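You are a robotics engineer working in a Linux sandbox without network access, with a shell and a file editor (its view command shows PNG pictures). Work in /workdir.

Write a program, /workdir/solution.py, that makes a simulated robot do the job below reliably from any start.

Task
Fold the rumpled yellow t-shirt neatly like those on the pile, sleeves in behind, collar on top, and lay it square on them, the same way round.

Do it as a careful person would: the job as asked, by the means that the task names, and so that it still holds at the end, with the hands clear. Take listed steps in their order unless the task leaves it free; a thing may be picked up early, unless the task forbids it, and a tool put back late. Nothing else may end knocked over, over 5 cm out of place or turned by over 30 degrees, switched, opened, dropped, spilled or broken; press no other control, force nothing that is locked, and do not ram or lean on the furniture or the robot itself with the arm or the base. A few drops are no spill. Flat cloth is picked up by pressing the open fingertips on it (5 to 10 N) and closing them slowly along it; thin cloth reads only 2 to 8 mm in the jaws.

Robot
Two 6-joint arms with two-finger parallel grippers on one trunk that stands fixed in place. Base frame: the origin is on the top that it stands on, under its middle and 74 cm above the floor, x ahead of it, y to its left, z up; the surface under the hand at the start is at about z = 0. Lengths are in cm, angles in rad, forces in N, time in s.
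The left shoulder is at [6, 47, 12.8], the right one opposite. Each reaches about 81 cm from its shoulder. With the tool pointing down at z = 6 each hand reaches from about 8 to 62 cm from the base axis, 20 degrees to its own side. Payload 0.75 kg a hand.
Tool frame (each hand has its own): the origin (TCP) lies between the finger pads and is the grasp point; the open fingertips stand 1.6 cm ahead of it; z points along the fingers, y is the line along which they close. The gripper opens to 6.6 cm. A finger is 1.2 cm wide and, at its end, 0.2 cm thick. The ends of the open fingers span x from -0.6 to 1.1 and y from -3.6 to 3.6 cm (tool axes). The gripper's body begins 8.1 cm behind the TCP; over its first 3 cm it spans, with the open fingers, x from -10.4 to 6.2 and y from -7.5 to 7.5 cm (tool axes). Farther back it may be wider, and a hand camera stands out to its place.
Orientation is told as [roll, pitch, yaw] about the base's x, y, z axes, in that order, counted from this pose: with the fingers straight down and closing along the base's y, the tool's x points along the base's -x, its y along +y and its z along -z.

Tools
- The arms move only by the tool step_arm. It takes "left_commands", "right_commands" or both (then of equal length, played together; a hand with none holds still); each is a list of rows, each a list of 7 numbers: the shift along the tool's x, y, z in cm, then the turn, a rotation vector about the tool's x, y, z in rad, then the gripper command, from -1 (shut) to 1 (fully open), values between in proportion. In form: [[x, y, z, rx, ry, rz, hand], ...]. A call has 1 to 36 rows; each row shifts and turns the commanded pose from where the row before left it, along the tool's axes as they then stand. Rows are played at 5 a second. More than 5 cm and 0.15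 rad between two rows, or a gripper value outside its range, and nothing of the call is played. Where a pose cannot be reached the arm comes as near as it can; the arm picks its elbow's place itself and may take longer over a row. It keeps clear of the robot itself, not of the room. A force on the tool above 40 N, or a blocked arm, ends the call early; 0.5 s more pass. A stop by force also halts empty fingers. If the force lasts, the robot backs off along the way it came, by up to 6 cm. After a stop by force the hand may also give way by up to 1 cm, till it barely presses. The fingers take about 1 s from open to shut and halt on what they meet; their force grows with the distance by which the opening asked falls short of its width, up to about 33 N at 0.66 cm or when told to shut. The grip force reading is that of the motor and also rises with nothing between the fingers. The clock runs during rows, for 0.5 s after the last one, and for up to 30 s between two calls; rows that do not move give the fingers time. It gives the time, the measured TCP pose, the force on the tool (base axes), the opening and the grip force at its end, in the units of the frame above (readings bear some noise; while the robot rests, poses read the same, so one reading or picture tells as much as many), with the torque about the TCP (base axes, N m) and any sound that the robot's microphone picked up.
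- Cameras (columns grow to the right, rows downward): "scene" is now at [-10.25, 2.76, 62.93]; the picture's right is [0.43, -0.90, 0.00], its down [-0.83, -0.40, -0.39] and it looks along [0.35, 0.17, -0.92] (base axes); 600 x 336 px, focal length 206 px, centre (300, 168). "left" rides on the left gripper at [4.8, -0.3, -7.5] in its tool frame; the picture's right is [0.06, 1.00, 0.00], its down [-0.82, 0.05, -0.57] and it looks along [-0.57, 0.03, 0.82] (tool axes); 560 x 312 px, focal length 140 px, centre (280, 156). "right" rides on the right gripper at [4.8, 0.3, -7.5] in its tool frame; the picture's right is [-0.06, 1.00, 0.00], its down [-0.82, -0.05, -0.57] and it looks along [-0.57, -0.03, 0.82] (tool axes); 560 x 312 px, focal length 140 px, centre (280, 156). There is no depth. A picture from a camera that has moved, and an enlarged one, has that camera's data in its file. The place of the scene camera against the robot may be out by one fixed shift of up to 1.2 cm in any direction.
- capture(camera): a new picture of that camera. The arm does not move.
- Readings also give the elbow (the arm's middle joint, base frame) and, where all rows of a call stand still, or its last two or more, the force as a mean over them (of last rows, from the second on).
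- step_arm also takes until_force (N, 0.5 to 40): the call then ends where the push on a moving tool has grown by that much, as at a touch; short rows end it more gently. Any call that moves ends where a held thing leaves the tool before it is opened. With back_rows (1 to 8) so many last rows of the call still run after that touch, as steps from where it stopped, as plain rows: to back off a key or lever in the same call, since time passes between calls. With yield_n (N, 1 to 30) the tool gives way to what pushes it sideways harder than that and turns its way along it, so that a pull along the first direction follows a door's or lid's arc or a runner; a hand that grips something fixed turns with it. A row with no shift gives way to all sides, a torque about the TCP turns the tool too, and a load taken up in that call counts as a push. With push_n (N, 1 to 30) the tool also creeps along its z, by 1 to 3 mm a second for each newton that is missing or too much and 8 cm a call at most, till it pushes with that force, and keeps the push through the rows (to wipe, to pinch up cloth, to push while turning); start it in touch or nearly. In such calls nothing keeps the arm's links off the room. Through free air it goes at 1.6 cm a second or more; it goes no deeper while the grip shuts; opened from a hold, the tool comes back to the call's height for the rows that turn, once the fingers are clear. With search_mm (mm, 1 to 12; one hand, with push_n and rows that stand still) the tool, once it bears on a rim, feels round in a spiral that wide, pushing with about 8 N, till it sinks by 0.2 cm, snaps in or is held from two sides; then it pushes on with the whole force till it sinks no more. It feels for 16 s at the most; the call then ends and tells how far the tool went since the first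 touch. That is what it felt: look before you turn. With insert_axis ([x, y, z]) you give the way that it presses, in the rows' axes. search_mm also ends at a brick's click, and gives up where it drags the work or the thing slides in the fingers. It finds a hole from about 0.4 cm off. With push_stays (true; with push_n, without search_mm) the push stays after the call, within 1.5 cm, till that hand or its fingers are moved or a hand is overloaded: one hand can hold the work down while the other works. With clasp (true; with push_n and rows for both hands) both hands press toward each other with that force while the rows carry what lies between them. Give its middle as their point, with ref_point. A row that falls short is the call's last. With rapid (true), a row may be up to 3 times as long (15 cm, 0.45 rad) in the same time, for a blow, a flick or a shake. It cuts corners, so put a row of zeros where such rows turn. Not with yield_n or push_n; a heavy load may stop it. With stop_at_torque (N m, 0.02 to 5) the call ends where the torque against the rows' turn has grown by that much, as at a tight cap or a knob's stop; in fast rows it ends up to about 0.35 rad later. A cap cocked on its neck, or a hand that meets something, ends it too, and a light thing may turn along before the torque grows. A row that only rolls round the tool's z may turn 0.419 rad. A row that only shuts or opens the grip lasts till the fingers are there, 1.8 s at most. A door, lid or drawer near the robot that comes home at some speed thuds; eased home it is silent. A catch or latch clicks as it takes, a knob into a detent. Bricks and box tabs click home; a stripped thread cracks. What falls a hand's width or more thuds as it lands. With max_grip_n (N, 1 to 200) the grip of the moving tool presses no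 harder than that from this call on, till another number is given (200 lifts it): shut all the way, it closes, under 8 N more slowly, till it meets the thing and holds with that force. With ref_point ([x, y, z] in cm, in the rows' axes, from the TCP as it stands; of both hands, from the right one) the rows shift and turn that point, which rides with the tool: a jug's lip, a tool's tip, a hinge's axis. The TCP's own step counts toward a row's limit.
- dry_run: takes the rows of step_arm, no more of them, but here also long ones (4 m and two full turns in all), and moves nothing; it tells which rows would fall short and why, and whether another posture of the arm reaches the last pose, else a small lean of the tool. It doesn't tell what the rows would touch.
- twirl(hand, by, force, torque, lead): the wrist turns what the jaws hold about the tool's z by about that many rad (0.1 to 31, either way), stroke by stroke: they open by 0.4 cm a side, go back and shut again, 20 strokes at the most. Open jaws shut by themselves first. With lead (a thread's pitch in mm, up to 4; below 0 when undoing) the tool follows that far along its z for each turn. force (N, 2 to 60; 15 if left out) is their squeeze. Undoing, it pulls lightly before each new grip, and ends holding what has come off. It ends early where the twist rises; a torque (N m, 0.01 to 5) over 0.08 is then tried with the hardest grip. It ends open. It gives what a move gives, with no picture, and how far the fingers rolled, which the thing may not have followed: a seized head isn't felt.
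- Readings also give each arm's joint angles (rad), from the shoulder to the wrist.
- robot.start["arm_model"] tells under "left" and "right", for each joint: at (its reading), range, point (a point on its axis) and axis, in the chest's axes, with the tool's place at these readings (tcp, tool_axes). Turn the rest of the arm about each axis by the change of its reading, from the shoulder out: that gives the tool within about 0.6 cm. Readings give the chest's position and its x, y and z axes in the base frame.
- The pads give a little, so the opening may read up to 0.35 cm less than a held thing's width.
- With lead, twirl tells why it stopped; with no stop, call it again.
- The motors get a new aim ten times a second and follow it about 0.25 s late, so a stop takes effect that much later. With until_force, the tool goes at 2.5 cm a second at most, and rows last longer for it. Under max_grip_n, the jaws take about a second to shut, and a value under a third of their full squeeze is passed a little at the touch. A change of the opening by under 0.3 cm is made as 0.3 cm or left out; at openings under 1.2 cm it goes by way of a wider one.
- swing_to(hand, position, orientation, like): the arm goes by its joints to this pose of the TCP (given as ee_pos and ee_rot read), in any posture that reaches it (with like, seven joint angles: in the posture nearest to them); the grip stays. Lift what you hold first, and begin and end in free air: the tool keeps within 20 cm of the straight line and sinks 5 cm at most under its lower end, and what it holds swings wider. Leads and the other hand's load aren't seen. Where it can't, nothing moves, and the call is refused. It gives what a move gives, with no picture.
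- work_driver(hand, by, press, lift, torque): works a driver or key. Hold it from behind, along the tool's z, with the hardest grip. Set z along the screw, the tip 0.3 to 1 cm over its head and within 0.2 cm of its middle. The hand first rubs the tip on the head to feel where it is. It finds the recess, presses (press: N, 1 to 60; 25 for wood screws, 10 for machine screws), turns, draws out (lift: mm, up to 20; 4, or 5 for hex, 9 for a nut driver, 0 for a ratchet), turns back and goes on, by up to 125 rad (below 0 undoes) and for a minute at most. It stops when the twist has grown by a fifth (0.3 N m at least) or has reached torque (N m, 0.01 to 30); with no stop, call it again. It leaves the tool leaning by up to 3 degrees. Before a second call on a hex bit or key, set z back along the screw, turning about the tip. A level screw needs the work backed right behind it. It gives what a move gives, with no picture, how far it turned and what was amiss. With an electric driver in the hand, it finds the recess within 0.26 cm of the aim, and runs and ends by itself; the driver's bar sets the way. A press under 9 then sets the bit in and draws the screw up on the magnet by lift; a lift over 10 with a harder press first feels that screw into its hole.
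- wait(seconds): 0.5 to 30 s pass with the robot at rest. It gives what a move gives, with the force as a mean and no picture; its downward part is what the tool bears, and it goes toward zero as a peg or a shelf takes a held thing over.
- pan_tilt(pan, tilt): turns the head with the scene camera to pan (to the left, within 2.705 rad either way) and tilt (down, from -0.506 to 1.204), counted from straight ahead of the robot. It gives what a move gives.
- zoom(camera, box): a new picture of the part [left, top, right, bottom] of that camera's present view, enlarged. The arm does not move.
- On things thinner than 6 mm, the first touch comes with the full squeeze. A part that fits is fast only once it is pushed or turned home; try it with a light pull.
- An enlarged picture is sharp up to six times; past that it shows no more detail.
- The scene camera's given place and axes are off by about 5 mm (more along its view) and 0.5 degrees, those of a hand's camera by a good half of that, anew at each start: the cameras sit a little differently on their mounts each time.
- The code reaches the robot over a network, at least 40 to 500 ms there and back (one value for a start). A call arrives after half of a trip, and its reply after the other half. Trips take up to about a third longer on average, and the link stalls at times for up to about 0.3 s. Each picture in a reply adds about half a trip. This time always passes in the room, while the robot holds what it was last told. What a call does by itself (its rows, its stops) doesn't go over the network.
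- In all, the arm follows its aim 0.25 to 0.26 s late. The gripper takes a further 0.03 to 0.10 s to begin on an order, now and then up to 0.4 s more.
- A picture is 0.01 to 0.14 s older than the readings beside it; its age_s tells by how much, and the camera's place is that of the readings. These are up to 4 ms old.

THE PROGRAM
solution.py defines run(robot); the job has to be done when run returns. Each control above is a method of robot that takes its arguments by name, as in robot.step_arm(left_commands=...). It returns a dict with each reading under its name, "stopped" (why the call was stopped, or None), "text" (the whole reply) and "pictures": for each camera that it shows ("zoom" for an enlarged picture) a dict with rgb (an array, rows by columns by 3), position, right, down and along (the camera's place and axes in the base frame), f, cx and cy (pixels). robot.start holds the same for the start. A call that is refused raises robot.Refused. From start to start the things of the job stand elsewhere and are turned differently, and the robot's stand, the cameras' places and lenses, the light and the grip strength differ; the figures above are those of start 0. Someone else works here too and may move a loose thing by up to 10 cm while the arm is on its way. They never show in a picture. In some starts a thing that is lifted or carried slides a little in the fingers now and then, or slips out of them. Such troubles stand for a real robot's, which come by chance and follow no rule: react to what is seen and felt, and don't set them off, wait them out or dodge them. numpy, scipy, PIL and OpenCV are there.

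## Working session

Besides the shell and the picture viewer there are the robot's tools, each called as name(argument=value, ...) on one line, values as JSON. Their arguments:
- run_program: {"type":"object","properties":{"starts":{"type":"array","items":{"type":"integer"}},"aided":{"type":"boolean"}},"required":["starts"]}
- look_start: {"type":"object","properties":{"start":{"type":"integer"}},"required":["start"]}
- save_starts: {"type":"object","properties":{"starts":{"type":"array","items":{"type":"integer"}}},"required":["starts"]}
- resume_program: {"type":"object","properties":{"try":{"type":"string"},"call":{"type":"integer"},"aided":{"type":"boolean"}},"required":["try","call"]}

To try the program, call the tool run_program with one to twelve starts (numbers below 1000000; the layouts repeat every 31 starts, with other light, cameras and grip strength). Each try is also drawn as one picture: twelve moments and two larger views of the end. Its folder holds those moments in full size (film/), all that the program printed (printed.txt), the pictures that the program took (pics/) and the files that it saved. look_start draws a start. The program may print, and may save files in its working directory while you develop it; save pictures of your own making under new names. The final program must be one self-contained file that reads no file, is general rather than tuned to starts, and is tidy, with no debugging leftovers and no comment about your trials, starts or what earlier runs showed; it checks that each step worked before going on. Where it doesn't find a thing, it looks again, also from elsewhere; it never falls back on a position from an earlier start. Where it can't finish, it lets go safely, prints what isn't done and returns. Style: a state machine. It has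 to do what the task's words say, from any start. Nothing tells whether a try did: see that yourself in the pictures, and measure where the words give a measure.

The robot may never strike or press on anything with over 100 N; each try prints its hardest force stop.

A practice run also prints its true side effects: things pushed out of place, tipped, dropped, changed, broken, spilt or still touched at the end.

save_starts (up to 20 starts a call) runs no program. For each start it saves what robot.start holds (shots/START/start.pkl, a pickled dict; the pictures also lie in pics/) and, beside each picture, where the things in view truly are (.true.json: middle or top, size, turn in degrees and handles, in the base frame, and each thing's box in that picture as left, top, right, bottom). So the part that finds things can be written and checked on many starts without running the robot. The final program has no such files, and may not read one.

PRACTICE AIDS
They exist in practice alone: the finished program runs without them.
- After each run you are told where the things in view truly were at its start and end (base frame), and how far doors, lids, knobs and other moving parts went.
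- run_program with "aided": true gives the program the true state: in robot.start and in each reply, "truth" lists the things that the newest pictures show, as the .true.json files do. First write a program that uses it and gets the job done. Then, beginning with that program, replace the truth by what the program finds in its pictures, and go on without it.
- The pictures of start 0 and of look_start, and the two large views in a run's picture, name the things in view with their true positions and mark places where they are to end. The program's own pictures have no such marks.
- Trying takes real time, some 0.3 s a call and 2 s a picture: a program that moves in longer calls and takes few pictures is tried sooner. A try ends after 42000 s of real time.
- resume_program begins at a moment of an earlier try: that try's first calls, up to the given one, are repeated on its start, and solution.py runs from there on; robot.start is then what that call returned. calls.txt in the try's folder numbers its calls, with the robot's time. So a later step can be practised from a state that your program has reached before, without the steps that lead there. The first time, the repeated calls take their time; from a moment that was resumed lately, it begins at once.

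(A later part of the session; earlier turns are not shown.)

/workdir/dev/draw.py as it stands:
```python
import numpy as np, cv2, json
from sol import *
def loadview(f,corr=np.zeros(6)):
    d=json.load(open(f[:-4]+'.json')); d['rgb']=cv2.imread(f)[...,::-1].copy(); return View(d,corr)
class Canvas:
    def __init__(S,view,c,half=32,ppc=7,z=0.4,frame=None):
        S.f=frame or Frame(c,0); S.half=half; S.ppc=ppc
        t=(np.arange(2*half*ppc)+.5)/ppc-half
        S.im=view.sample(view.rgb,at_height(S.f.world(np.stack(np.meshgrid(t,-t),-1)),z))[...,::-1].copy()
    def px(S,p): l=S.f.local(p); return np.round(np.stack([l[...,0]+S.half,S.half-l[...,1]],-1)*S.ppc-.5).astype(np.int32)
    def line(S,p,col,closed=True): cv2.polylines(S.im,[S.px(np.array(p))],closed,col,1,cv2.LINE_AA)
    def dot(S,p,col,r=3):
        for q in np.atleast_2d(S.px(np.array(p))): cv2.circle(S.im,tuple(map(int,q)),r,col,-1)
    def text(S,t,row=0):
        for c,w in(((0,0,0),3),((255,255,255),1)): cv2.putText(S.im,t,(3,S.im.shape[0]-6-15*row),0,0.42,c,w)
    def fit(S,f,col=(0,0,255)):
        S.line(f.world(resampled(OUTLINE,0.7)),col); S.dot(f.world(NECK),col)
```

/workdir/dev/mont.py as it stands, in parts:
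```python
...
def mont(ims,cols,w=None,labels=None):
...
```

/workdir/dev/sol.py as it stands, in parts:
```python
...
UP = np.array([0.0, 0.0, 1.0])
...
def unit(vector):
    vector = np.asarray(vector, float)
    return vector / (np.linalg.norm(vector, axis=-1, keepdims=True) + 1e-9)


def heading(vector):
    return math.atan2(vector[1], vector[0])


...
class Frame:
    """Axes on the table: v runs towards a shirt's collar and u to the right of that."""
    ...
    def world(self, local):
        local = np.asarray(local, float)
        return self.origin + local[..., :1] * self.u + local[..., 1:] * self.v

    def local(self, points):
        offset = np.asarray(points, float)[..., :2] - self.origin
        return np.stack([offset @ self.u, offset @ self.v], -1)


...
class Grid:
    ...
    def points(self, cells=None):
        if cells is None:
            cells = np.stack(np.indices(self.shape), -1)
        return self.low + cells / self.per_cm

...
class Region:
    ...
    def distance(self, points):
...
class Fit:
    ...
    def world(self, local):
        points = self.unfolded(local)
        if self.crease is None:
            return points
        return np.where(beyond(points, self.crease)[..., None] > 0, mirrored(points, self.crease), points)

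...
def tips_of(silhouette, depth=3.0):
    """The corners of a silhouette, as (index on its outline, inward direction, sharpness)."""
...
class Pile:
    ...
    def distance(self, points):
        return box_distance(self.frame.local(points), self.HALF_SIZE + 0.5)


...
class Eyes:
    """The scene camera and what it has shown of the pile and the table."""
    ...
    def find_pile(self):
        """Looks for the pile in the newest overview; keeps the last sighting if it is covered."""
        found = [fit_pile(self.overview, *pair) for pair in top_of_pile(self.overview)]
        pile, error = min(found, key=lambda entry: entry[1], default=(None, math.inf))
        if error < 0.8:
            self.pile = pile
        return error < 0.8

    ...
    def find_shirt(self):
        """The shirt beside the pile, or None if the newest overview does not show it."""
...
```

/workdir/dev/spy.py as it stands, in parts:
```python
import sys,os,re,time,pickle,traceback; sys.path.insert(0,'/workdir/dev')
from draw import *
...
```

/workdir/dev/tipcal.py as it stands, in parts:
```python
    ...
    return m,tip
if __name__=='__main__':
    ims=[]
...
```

```bash
cd /workdir
cat > dev/mkset.py <<'E'
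import sys,re,glob,pickle,os; sys.path.insert(0,'/workdir/dev')
from draw import *
def pics_by_call(d):
    calls=[l.split() for l in open(d+'/calls.txt') if l.strip()]; calls=[int(c[0]) for c in calls if c[-1] in('capture','zoom')]
    fs=[f for f in sorted(glob.glob(d+'/pics/*.png')) if not os.path.basename(f).startswith('000')]
    assert len(fs)==len(calls),(d,len(fs),len(calls)); return dict(zip(calls,fs))
def corr_of(L):
    l=[x for x in L if x.startswith('cal')][0]; v=re.findall(r'float64\(([^)]*)\)',l)
    if len(v)==6: return np.array(v,float)
    c=np.zeros(6); v=[float(x) for x in re.findall(r'\[([^\]]*)\]',l)[-1].replace(',',' ').split()]; c[:len(v)]=v; return c
def looks(d,pat='.'):
    L=open(d+'/log.txt').read().split('\n'); c=corr_of(L); P=pics_by_call(d); E=Eyes(None); E.correction=c; seen=set()
    for l in L:
        m=re.match(r'\[(\d+)\] \d+s look (\S+) area=(\d+) (.*)',l)
        if not m or not re.match(pat,m[2]) or m[3] in seen: continue
        seen.add(m[3]); n=int(m[1]); z=P[n]; s=P[n-1]
        E.overview=loadview(s,c); E.find_pile(); E.close_up=lambda *a:loadview(z,c)
        yield (d.split('/')[-1].replace('_start',':')+m[2],E.find_shirt(),eval(m[4]),E.pile)
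if __name__=='__main__':
    out=[x for d in sorted(glob.glob(f'/workdir/runs/{sys.argv[1]}_start*')) for x in looks(d,sys.argv[2])]
    for x in out: x[1].view.rgb=np.ascontiguousarray(x[1].view.rgb)
    pickle.dump(out,open(f'/workdir/dev/set{sys.argv[1]}.pkl','wb')); print(len(out))
E
python dev/mkset.py 010 'L\d|flat|s-1|h-1'; head -3 runs/007_start12/log.txt | cut -c1-200; python dev/mkset.py 007 'L\d'
python - <<'E'
import re,glob,numpy as np
for f in sorted(glob.glob('/workdir/runs/010_start*/log.txt')):
    o=[]
    for l in open(f):
        if ' hang ' in l or ' laid |' in l:
            v=[np.array(x.split(),float) for x in re.findall(r'\[([-\d. ]+)\]',l)[1:]]
            pl,el,_,Fl,pr,er,_,Fr=v; d=(pl-pr)/np.linalg.norm(pl-pr)
            o.append('%.1f/%+.1f/%.0f'%(np.linalg.norm(pl-pr),(el-er)@d,(Fr-Fl)@d/2))
    print(f.split('/')[-2],' '.join(o))
E
```

```text
65
cal 4 [ 0.7 -0.7  0.2] 0.20503370238548788
[13] 11s look L0 area=360 ([[18.6, 19.3, 0.1], [17.7, 26.0, 0.1], [17.1, 30.1, 0.5], [20.4, 11.3, 0.1]], [21.7, 31.2, 0.1], 0.24, 7.3)
[16] 25s/251 pinch tip | l [19.4 32.1  0.3] e=[ 0.6 -0.2  0.6] F=[ 0.1 -2.4  8.9] w=0.44
61
010_start0 43.6/+0.0/3 48.4/-0.5/4 28.6/-1.0/4 42.4/-1.0/2 27.2/-2.0/-1 27.9/-1.5/-4
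010_start11 34.6/-0.2/5 36.8/-0.2/5 44.7/-0.8/4 26.3/+0.1/-3 26.1/-0.2/-5 26.2/-0.1/-6 26.5/+0.1/-5
010_start14 35.3/+0.1/2 38.6/-0.9/6 33.5/-0.1/0
010_start15 45.4/-0.3/6 48.0/+0.3/7 32.1/+0.2/-1 23.8/+0.3/1 22.5/-1.2/-5 23.1/-0.5/7 22.3/-1.3/-5 35.2/+1.1/-1 24.9/+1.0/2 24.3/+0.4/-6 24.6/+0.6/7 24.3/+0.5/-7
010_start2 44.8/-0.5/7 30.6/-0.2/6 26.2/-0.2/5 27.1/+0.6/-4 26.4/-0.0/-4 27.0/+0.6/-5 25.8/-0.4/2 25.7/-0.6/-2 25.7/-0.6/1 25.8/-0.4/-3
010_start21 43.5/+0.0/2 30.5/-0.2/0 24.2/-0.0/-3 24.3/-0.1/-7 23.7/-0.7/4 24.4/+0.2/-7 24.8/-0.5/6 25.5/+0.0/-6 25.2/-0.2/5 25.7/+0.4/-6
010_start24 42.8/-0.8/5 41.8/-0.4/4 50.4/-0.6/5 31.6/-0.7/-1 25.4/-1.0/7 26.0/-0.4/-7 25.2/-1.0/6 26.1/-0.3/-7
010_start25 44.8/-0.4/5 31.8/-0.2/-2 31.9/-1.1/9 33.8/-0.1/6 32.1/+0.5/-3 32.5/-0.0/4 33.4/-0.6/10
010_start28 40.2/-0.3/3
010_start4 43.5/-0.1/6 32.9/-0.4/-0 25.9/-0.5/5 26.7/+0.4/-3
010_start5 44.7/-0.8/6 32.2/-0.3/0 26.0/-0.3/-1 26.3/-0.1/-4 25.9/-0.5/2 25.9/-0.5/-4
010_start9 44.9/-0.1/5 30.7/-0.3/-0 23.3/-0.1/-2 23.5/+0.2/-8 23.1/-0.2/-5 23.8/+0.5/-7 23.9/-0.8/6 24.5/-0.1/-5 24.0/-0.7/5 24.5/-0.2/-6
```

```bash
cd /workdir; cat > /tmp/v.py <<'E'
import sys,pickle; sys.path.insert(0,'/workdir/dev')
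from draw import *; from mont import mont
S=pickle.load(open('/workdir/dev/set010.pkl','rb')); ims=[];lab=[]
for n,s,t,p in S:
    if not re.search('L[1-9]',n): continue
    nk=np.array(t[1][:2]); sil=s.silhouette
    if abs(sil.distance(nk))>2.5: continue
    out=unit(nk-sil.grid.points()[sil.mask&(np.linalg.norm(sil.grid.points()-nk,axis=-1)<9)].mean(0))
    C=Canvas(s.view,None,17,7,.5,Frame(nk,heading(out))); C.dot(nk,(0,0,255),2); C.line(sil.outline,(255,255,255)); ims.append(C.im[90:200]); lab.append(n[4:])
print(len(ims)); cv2.imwrite('/workdir/view/a.png',mont(ims,7,None,lab))
E
sed -i '1s/^/import re\n/' /tmp/v.py; python /tmp/v.py
```

```text
39
```

View /workdir/view/a.png

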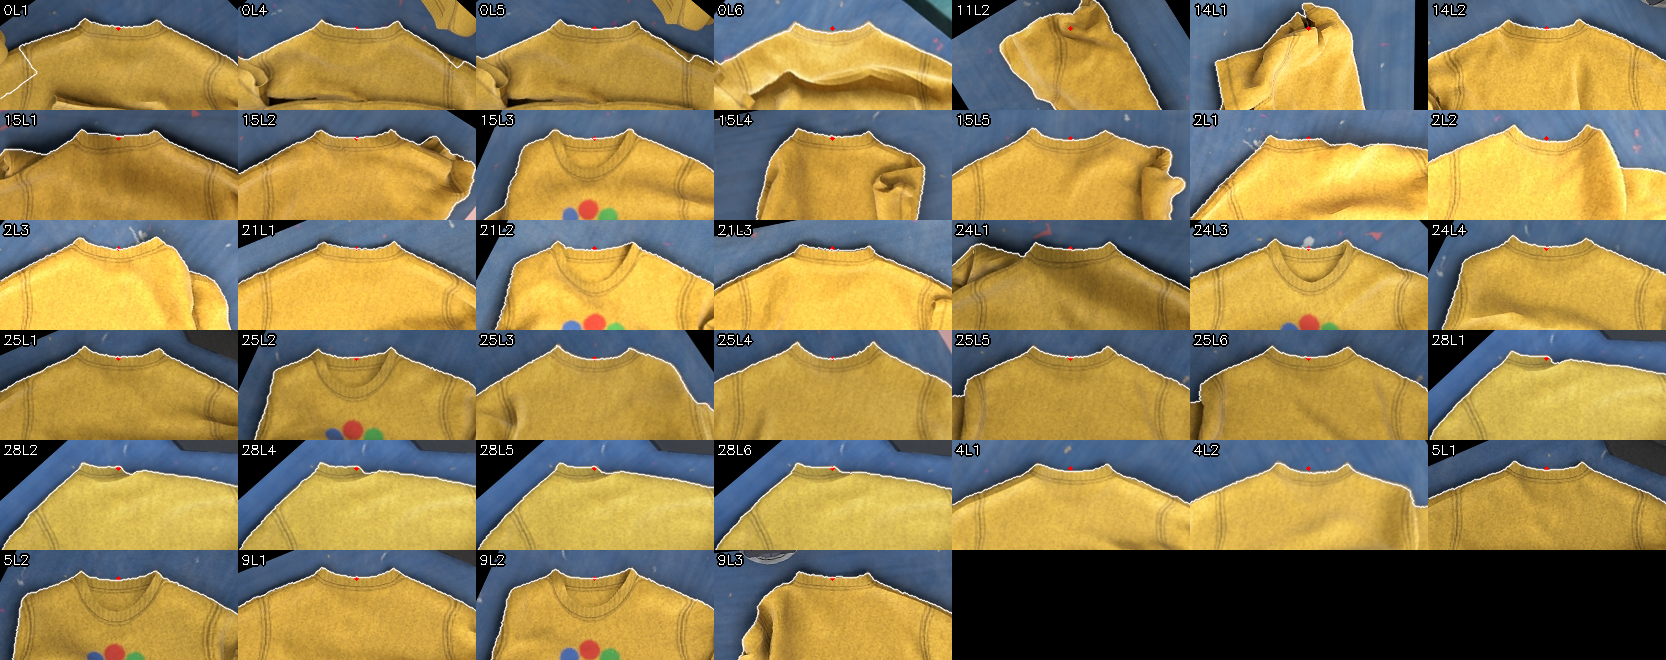

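```bash
cd /workdir; cat > /tmp/v.py <<'E'
import sys,pickle,re; sys.path.insert(0,'/workdir/dev')
from draw import *; from mont import mont
S=pickle.load(open('/workdir/dev/set010.pkl','rb')); ims=[];lab=[]
for n,s,t,p in S:
    if not n.endswith('L0'): continue
    no=n[4:-2]; L=open(f'/workdir/runs/010_start{no}/log.txt').read(); m=re.search(r'pinch tip \| \w \[([^\]]*)\].*w=(\S+)',L); q=np.array(m[1].split(),float)
    c=np.array(t[0])[:,:2]; F=Frame(s.silhouette.centre,heading(c[2]-c[3]))
    C=Canvas(s.view,None,16,9,1.,F); C.dot(q[:2],(0,0,255),3); C.dot(c[2:],(255,0,0),2); C.dot(c[:2],(0,160,0),2); C.dot(t[1][:2],(255,0,255),2); C.text(f'z={q[2]} w={m[2]}'); ims.append(C.im); lab.append(no)
cv2.imwrite('/workdir/view/a.png',mont(ims,6,None,lab))
E
python /tmp/v.py
```

```text
(no output)
```

View /workdir/view/a.png

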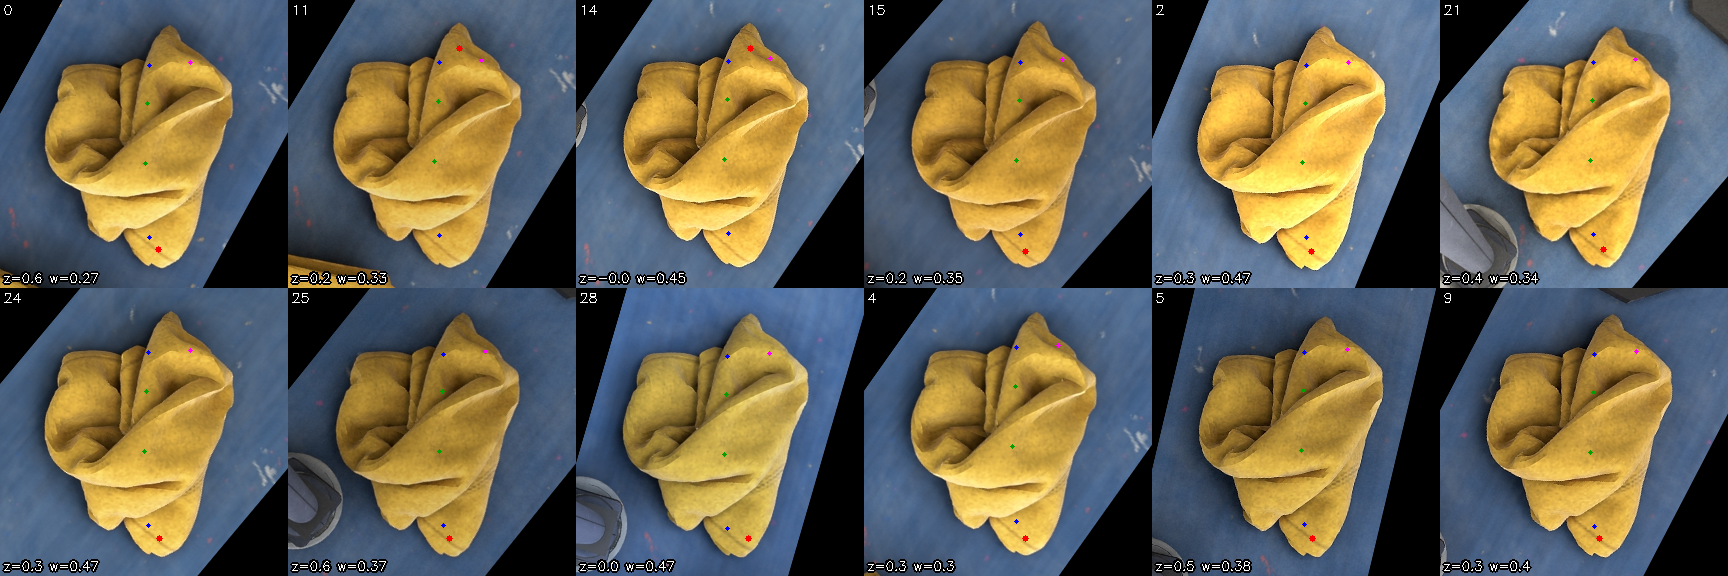

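```bash
cd /workdir; cat > /tmp/v.py <<'E'
import sys,pickle,re; sys.path.insert(0,'/workdir/dev')
from draw import *; from mont import mont
S=pickle.load(open('/workdir/dev/set010.pkl','rb'))+pickle.load(open('/workdir/dev/set007.pkl','rb'))
for n,s,t,p in S:
    if n.endswith('L0'):
        sil=s.silhouette; T=sorted(tips_of(sil),key=lambda q:-np.linalg.norm(sil.outline[q[0]]-sil.centre))[:2]
        print(n[4:],[(round(float(np.linalg.norm(sil.outline[q[0]]-sil.centre)),1),round(q[2],1),bool(np.linalg.norm(sil.outline[q[0]]-t[0][3][:2])<6)) for q in T],end='; ')
half=np.array([(0,0),(3,.15),(4.3,.45),(5.3,1.15),(6.2,.35),(7,-.1),(13.2,-2.8)]); us=np.arange(-12,12.1,.5)
for it in range(2):
    tp=np.stack([us,np.interp(abs(us),*half.T)],1); P=[]
    for n,s,t,p in S:
        nk=np.array(t[1][:2]); sil=s.silhouette
        if abs(sil.distance(nk))>1.5: continue
        out=unit(nk-sil.grid.points()[sil.mask&(np.linalg.norm(sil.grid.points()-nk,axis=-1)<9)].mean(0))
        r=least_squares(lambda x:sil.distance(Frame(x[:2],x[2]/10).world(tp[4:-4])),[*nk,10*heading(out)],diff_step=1e-3,loss='soft_l1',f_scale=.3); e=np.sqrt((r.fun**2).mean())
        if e<.25:
            F=Frame(r.x[:2],r.x[2]/10); l=F.local(sil.outline); l=l[l[:,1]>-8]; P.append([np.max(l[abs(l[:,0]-u)<.15,1],initial=-9) for u in us]+list(F.local(nk)))
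    P=np.array(P); m=np.median(P[:,:-2],0); m=(m+m[::-1])/2; half=np.stack([us[24:],m[24:]],1)
print(); print(len(P),half.round(2).tolist(),'neck',P[:,-2:].mean(0),P[:,-2:].std(0))
E
python /tmp/v.py
```

```text
0L0 [(13.9, 1.0, True), (13.5, 1.7, False)]; 11L0 [(14.0, 0.9, True), (13.8, 1.8, False)]; 14L0 [(13.9, 1.0, True), (13.8, 1.8, False)]; 15L0 [(14.1, 1.0, True), (13.8, 1.8, False)]; 2L0 [(14.1, 1.0, True), (13.5, 1.6, False)]; 21L0 [(13.9, 1.1, True), (13.3, 1.6, False)]; 24L0 [(14.1, 1.0, True), (13.6, 1.7, False)]; 25L0 [(14.1, 1.2, True), (13.7, 1.8, False)]; 28L0 [(14.1, 1.1, True), (13.4, 1.7, False)]; 4L0 [(13.9, 1.0, True), (13.6, 1.8, False)]; 5L0 [(14.1, 1.1, True), (13.4, 1.6, False)]; 9L0 [(14.0, 1.1, True), (13.4, 1.7, False)]; 12L0 [(14.2, 1.1, True), (13.5, 1.6, False)]; 13L0 [(13.9, 1.0, True), (13.5, 1.7, False)]; 14L0 [(13.9, 1.0, True), (13.8, 1.8, False)]; 16L0 [(14.0, 1.1, True), (13.8, 1.8, False)]; 17L0 [(14.1, 1.0, True), (13.8, 1.8, False)]; 19L0 [(14.1, 1.2, True), (13.4, 1.6, False)]; 2L0 [(14.1, 1.0, True), (13.5, 1.6, False)]; 25L0 [(14.0, 1.1, True), (13.5, 1.8, False)]; 30L0 [(14.1, 1.1, True), (13.2, 1.7, False)]; 43L0 [(14.2, 1.1, True), (13.5, 1.5, False)]; 44L0 [(14.0, 1.0, True), (13.6, 1.7, False)]; 5L0 [(14.0, 1.1, True), (13.3, 1.6, False)]; 
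39 [[0.0, -0.3], [0.5, -0.28], [1.0, -0.23], [1.5, -0.17], [2.0, -0.11], [2.5, -0.02], [3.0, 0.1], [3.5, 0.23], [4.0, 0.39], [4.5, 0.64], [5.0, 0.98], [5.5, 0.93], [6.0, 0.54], [6.5, 0.06], [7.0, -0.19], [7.5, -0.44], [8.0, -0.66], [8.5, -0.88], [9.0, -1.12], [9.5, -1.3], [10.0, -1.53], [10.5, -1.75], [11.0, -1.98], [11.5, -2.23], [12.0, -2.48]] neck [ 0.0719685  -0.18572285] [0.37843155 0.31796077]
```

```bash
cd /workdir; ls; ls src dev; wc -l src/*.py dev/exp8.py
```

```text
dev
pics
runs
shots
solution.py
src
start0
view
dev:
__pycache__
build.py
corr.pkl
draw.py
exp7.py
exp8.py
fake.py
fits007.pkl
layouts.py
lib.py
mkset.py
mont.py
set007.pkl
set010.pkl
sheet.py
sol.py
spy.py
t_cal.py
t_fit.py
t_show.py
t_tab.py
tipcal.py

src:
a_geometry.py
b_motion.py
c_vision.py
d_pattern.py
e_room.py
f_plan.py
g_hands.py
  152 src/a_geometry.py
  151 src/b_motion.py
  116 src/c_vision.py
  190 src/d_pattern.py
  184 src/e_room.py
  165 src/f_plan.py
   70 src/g_hands.py
  188 dev/exp8.py
 1216 total
```

```bash
cd /workdir; cat src/a_geometry.py src/b_motion.py
```

```text
import itertools
import math

import cv2
import numpy as np
from scipy.optimize import least_squares
from scipy.spatial.transform import Rotation, Slerp

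SIDES = ("left", "right")
OTHER = {"left": "right", "right": "left"}
SIGN = {"left": 1.0, "right": -1.0}
UP = np.array([0.0, 0.0, 1.0])

# The robot (cm, rad).
SHOULDER = {side: np.array([6.0, 47.0 * SIGN[side], 12.8]) for side in SIDES}
UPPER_ARM, FOREARM, HAND = 30.6, 30.0, 21.6
WRIST_REACH = 58.0
WRIST_BEND = 2.08
TOOL_DOWN = np.diag([-1.0, 1.0, -1.0])
FULL_OPENING = 6.6
FINGERTIP = np.array([0.25, 0.0, 1.6])
GRIPPER_HULL = np.array(
    [[6.2, 0, -7], [2.5, 7.5, -8.1], [2.5, -7.5, -8.1], [-2.5, 7.5, -8.1], [-2.5, -7.5, -8.1],
     [2.5, 0, -8.1], [2, 4, -4], [2, -4, -4], [-10.4, 2.5, -8.1], [-10.4, -2.5, -8.1],
     [-13, 0, -12], [4, 0, -14], [4, 4, -20], [4, -4, -20]]) - FINGERTIP
POST_FOOT, POST_TOP = np.array([1.0, 0.0, 0.0]), np.array([-16.0, 0.0, 52.0])
HEAD, HEAD_RADIUS = np.array([-14.0, 0.0, 61.0]), 9.0
POST_RADIUS, POST_FOOT_RADIUS, ARM_FOOT_RADIUS = 2.5, 5.0, 10.7


class Setback(Exception):
    """A step did not work; the job looks again and goes on from what it sees."""


# ---------------------------------------------------------------- geometry

def unit(vector):
    vector = np.asarray(vector, float)
    return vector / (np.linalg.norm(vector, axis=-1, keepdims=True) + 1e-9)


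def heading(vector):
    return math.atan2(vector[1], vector[0])


def direction(angle):
    return np.stack([np.cos(angle), np.sin(angle)], -1)


def wrapped(angle, period=2 * math.pi):
    return (angle + period / 2) % period - period / 2


def at_height(xy, z):
    xy = np.asarray(xy, float)[..., :2]
    return np.concatenate([xy, np.broadcast_to(z, xy.shape[:-1])[..., None]], -1)


def turn(rotation_vector):
    return Rotation.from_rotvec(rotation_vector).as_matrix()


def turn_between(start, end):
    """The rotation vector, in the axes of start, that leads from start to end."""
    return Rotation.from_matrix(start.T @ end).as_rotvec()


def tool_axes(yaw, tilt):
    """The tool leaning by tilt towards yaw, its fingers closing level and across yaw."""
    yaw, tilt = np.broadcast_arrays(yaw, tilt)
    ahead, sine, cosine = at_height(direction(yaw), 0.0), np.sin(tilt)[..., None], np.cos(tilt)[..., None]
    return np.stack([-cosine * ahead - sine * UP, np.cross(UP, ahead), sine * ahead - cosine * UP], -1)


def lean_of(axes):
    """The level rotation vector by which a tool leans away from straight down."""
    return unit(np.cross(-UP, axes[:, 2])) * math.acos(np.clip(-axes[2, 2], -1, 1))


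def yaw_of(axes):
    """The yaw that a tool has when it is stood upright."""
    return heading(-(turn(-lean_of(axes)) @ axes)[:, 0])


def bearing(side, point):
    return heading(np.asarray(point)[:2] - SHOULDER[side][:2])


def outward(side, point, tilt):
    """The pose at point with the tool leaning straight away from the arm's shoulder."""
    return np.asarray(point, float), tool_axes(bearing(side, point), tilt)


def arm_posture(side, point, axes):
    """Shoulder-to-wrist distance, wrist bend and the forearm's direction for one pose or many."""
    wrist = point - HAND * axes[..., 2] - SHOULDER[side]
    span = np.linalg.norm(wrist, axis=-1)
    inner = np.arccos(np.clip((span ** 2 + FOREARM ** 2 - UPPER_ARM ** 2) / (2 * span * FOREARM), -1, 1))
    slope = np.arctan2(np.hypot(wrist[..., 0], wrist[..., 1]), wrist[..., 2]) + inner
    forearm = at_height(unit(wrist[..., :2]) * np.sin(slope)[..., None], np.cos(slope))
    return span, np.arccos(np.clip((forearm * axes[..., 2]).sum(-1), -1, 1)), forearm


def within_reach(side, point, axes):
    """The nearest pose that the arm holds without stretching out or overbending its wrist."""
    for _ in range(400):
        span, bend, _ = arm_posture(side, point, axes)
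        if span <= WRIST_REACH and bend <= WRIST_BEND:
            break
        away = unit(point - SHOULDER[side])
        if axes[:, 2] @ away > 0.9:
            point = point - 0.1 * away
        else:
            axes = turn(0.01 * unit(np.cross(axes[:, 2], away))) @ axes
    return point, axes


def post_distance(points):
    """The distance of points from the head and the post that carries it."""
    along = POST_TOP - POST_FOOT
    share = np.clip((points - POST_FOOT) @ along / (along @ along), 0, 1)
    return np.minimum(np.linalg.norm(points - POST_FOOT - share[..., None] * along, axis=-1) - POST_RADIUS,
                      np.linalg.norm(points - HEAD, axis=-1) - HEAD_RADIUS)


def excess(values):
    """The squares of what lies above zero."""
    return np.maximum(values, 0) ** 2


def box_distance(local, half_size):
    """Signed distance of points from a rectangle about the origin."""
    beyond = np.abs(local) - half_size
    return np.linalg.norm(np.maximum(beyond, 0), axis=-1) + np.minimum(beyond.max(-1), 0)


class Frame:
    """Axes on the table: v runs towards a shirt's collar and u to the right of that."""

    def __init__(self, origin, angle):
        self.origin = np.asarray(origin, float)
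        self.angle = float(angle)
        self.v = direction(self.angle)
        self.u = np.array([self.v[1], -self.v[0]])

    def world(self, local):
        local = np.asarray(local, float)
        return self.origin + local[..., :1] * self.u + local[..., 1:] * self.v

    def local(self, points):
        offset = np.asarray(points, float)[..., :2] - self.origin
        return np.stack([offset @ self.u, offset @ self.v], -1)


# ---------------------------------------------------------------- motion

class Arms:
    """Moves both hands through poses, each the fingertips' place and the tool's axes in the base frame."""

    ROW_SHIFT, ROW_TURN, ROWS_PER_CALL = 4.5, 0.14, 36
    PRESS_DEPTH = 0.6

    def __init__(self, robot):
        self.robot = robot
        self.reading = robot.start
        self.aim = {side: self.pose(side) for side in SIDES}
        self.opening = {side: self.width(side) if self.width(side) > 1.5 else 0.0 for side in SIDES}

    def pose(self, side):
        axes = Rotation.from_euler("xyz", self.reading[side + "_ee_rot"]).as_matrix() @ TOOL_DOWN
        return np.array(self.reading[side + "_ee_pos"], float) + axes @ FINGERTIP, axes

    def place(self, side):
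        return self.pose(side)[0]

    def width(self, side):
        return float(self.reading[side + "_grip_width"])

    def holds_cloth(self, side):
        return self.opening[side] == 0 and 0.04 < self.width(side) < 2.5

    def wait(self, seconds):
        self.reading = self.robot.wait(seconds=seconds)

    def play(self, tracks, **options):
        """Plays one (point, axes, opening) per row and hand; tells whether a stop ended it."""
        count = len(next(iter(tracks.values())))
        for first in range(0, count, self.ROWS_PER_CALL):
            commands, passed = {}, {}
            for side, track in tracks.items():
                point, axes = self.aim[side]
                passed[side] = [(point, axes, self.opening[side])] + track[first:first + self.ROWS_PER_CALL]
                rows = []
                for next_point, next_axes, opening in passed[side][1:]:
                    shift = next_point - point - (next_axes - axes) @ FINGERTIP
                    rows.append([*(axes.T @ shift).tolist(), *turn_between(axes, next_axes).tolist(),
                                 float(np.clip(2 * opening / FULL_OPENING - 1, -1, 1))])
                    point, axes = next_point, next_axes
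                commands[side + "_commands"] = rows
            self.reading = self.robot.step_arm(**commands, **options)
            stopped = bool(self.reading["stopped"])
            for side, poses in passed.items():
                self.aim[side], self.opening[side] = poses[-1][:2], poses[-1][2]
                if stopped:
                    self.aim[side] = self._where_stopped(side, poses)
            if stopped:
                return True
        return False

    def _where_stopped(self, side, poses):
        """The pose on the commanded line that lies nearest to where the tool is."""
        point, axes = self.pose(side)
        line = [pose for start, end in zip(poses, poses[1:]) for pose in self._between(start, end, 8)]
        best = min(line, key=lambda pose: np.linalg.norm(pose[0] - point)
                   + 5 * np.linalg.norm(turn_between(pose[1], axes)))
        return best[:2] if np.linalg.norm(best[0] - point) < 2.5 else (point, axes)

    @staticmethod
    def _between(start, end, count):
        twist = turn_between(start[1], end[1])
        return [(start[0] + (end[0] - start[0]) * t, start[1] @ turn(twist * t), end[2])
                for t in np.arange(1, count + 1) / count]

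    def move(self, ways, speed=ROW_SHIFT, openings=None, rest=0, **options):
        """Takes the hands together through their lists of (point, axes), at speed cm a row."""
        sides = list(ways)
        opening = {side: (openings or {}).get(side, self.opening[side]) for side in sides}
        fine = {side: [] for side in sides}
        here = {side: (*self.aim[side], opening[side]) for side in sides}
        for index in range(max(map(len, ways.values()))):
            goal = {}
            for side in sides:
                point, axes = ways[side][min(index, len(ways[side]) - 1)]
                goal[side] = (np.asarray(point, float), here[side][1] if axes is None else axes, opening[side])
            count = 1 + int(8 * max(self._rows_needed(here[side], goal[side], speed) for side in sides))
            for side in sides:
                fine[side] += [(*within_reach(side, point, axes), width)
                               for point, axes, width in self._between(here[side], goal[side], count)]
            here = goal
        tracks = {side: [] for side in sides}
        last = {side: self.aim[side] for side in sides}
        count = len(fine[sides[0]])
        for index in range(count):
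            if index + 1 == count or max(
                    self._rows_needed(last[side], fine[side][index + 1], speed) for side in sides) > 1:
                steps = math.ceil(max(self._rows_needed(last[side], fine[side][index], self.ROW_SHIFT)
                                      for side in sides) + 1e-9)
                for side in sides:
                    tracks[side] += self._between(last[side], fine[side][index], steps)
                    last[side] = fine[side][index]
        stopped = self.play({side: track + track[-1:] * rest for side, track in tracks.items()}, **options)
        if not stopped:
            self._check_arrival(sides)
        elif "until_force" not in options:
            raise Setback("a move was stopped: " + str(self.reading["stopped"]))
        return stopped

    def _rows_needed(self, start, end, speed):
        return max(np.linalg.norm(end[0] - start[0]) / speed,
                   np.linalg.norm(turn_between(start[1], end[1])) / self.ROW_TURN)

    def _check_arrival(self, sides):
        for side in sides:
            if np.linalg.norm(self.place(side) - self.aim[side][0]) > 4.5:
                self.aim[side] = self.pose(side)
                raise Setback(f"the {side} hand fell short of its pose")

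    def settle(self, goals, tolerance=0.35):
        """Takes out what the soft joints leave between the hands and their goals."""
        errors = {side: goal - self.place(side) for side, goal in goals.items()}
        ways = {side: [(self.aim[side][0] + np.clip(error, -2, 2), None)]
                for side, error in errors.items() if np.linalg.norm(error) > tolerance}
        if ways:
            self.move(ways)

    def set_opening(self, openings):
        self.play({side: [(*self.aim[side], opening)] for side, opening in openings.items()})

    def press_and_shut(self, heights, force):
        """Lowers the open fingertips to the cloth, presses lightly and shuts them slowly."""
        tracks = {}
        for side, height in heights.items():
            point, axes = self.aim[side]
            drop = np.clip(self.place(side)[2] - height, 0, 8) * UP
            opening = self.opening[side]
            tracks[side] = ([(point - 0.6 * drop, axes, opening)] + [(point - drop, axes, opening)] * 5
                            + [(point - drop, axes, opening * part) for part in (0.6, 0.3, 0.0)])
        stopped = self.play(tracks, push_n=force)
        for side in heights:
            point, axes = self.aim[side]
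            sunk = (self.place(side)[2] - self.PRESS_DEPTH - point[2]) / axes[2, 2]
            self.aim[side] = point + sunk * axes[:, 2], axes
        if stopped:
            raise Setback("a pinch was stopped: " + str(self.reading["stopped"]))
        if any(self.width(side) > 2.5 for side in heights):
            self.play({side: [(self.aim[side][0] + 0.4 * UP, self.aim[side][1], 0.0)] * 6 for side in heights})

    def swing(self, side, point, axes):
        """Goes to a pose by the joints, which also frees an arm that is stuck."""
        angles = Rotation.from_matrix(axes @ TOOL_DOWN).as_euler("xyz")
        self.reading = self.robot.swing_to(hand=side, position=(point - axes @ FINGERTIP).tolist(),
                                           orientation=angles.tolist())
        self.aim[side] = (point, axes) if np.linalg.norm(self.place(side) - point) < 3 else self.pose(side)
```

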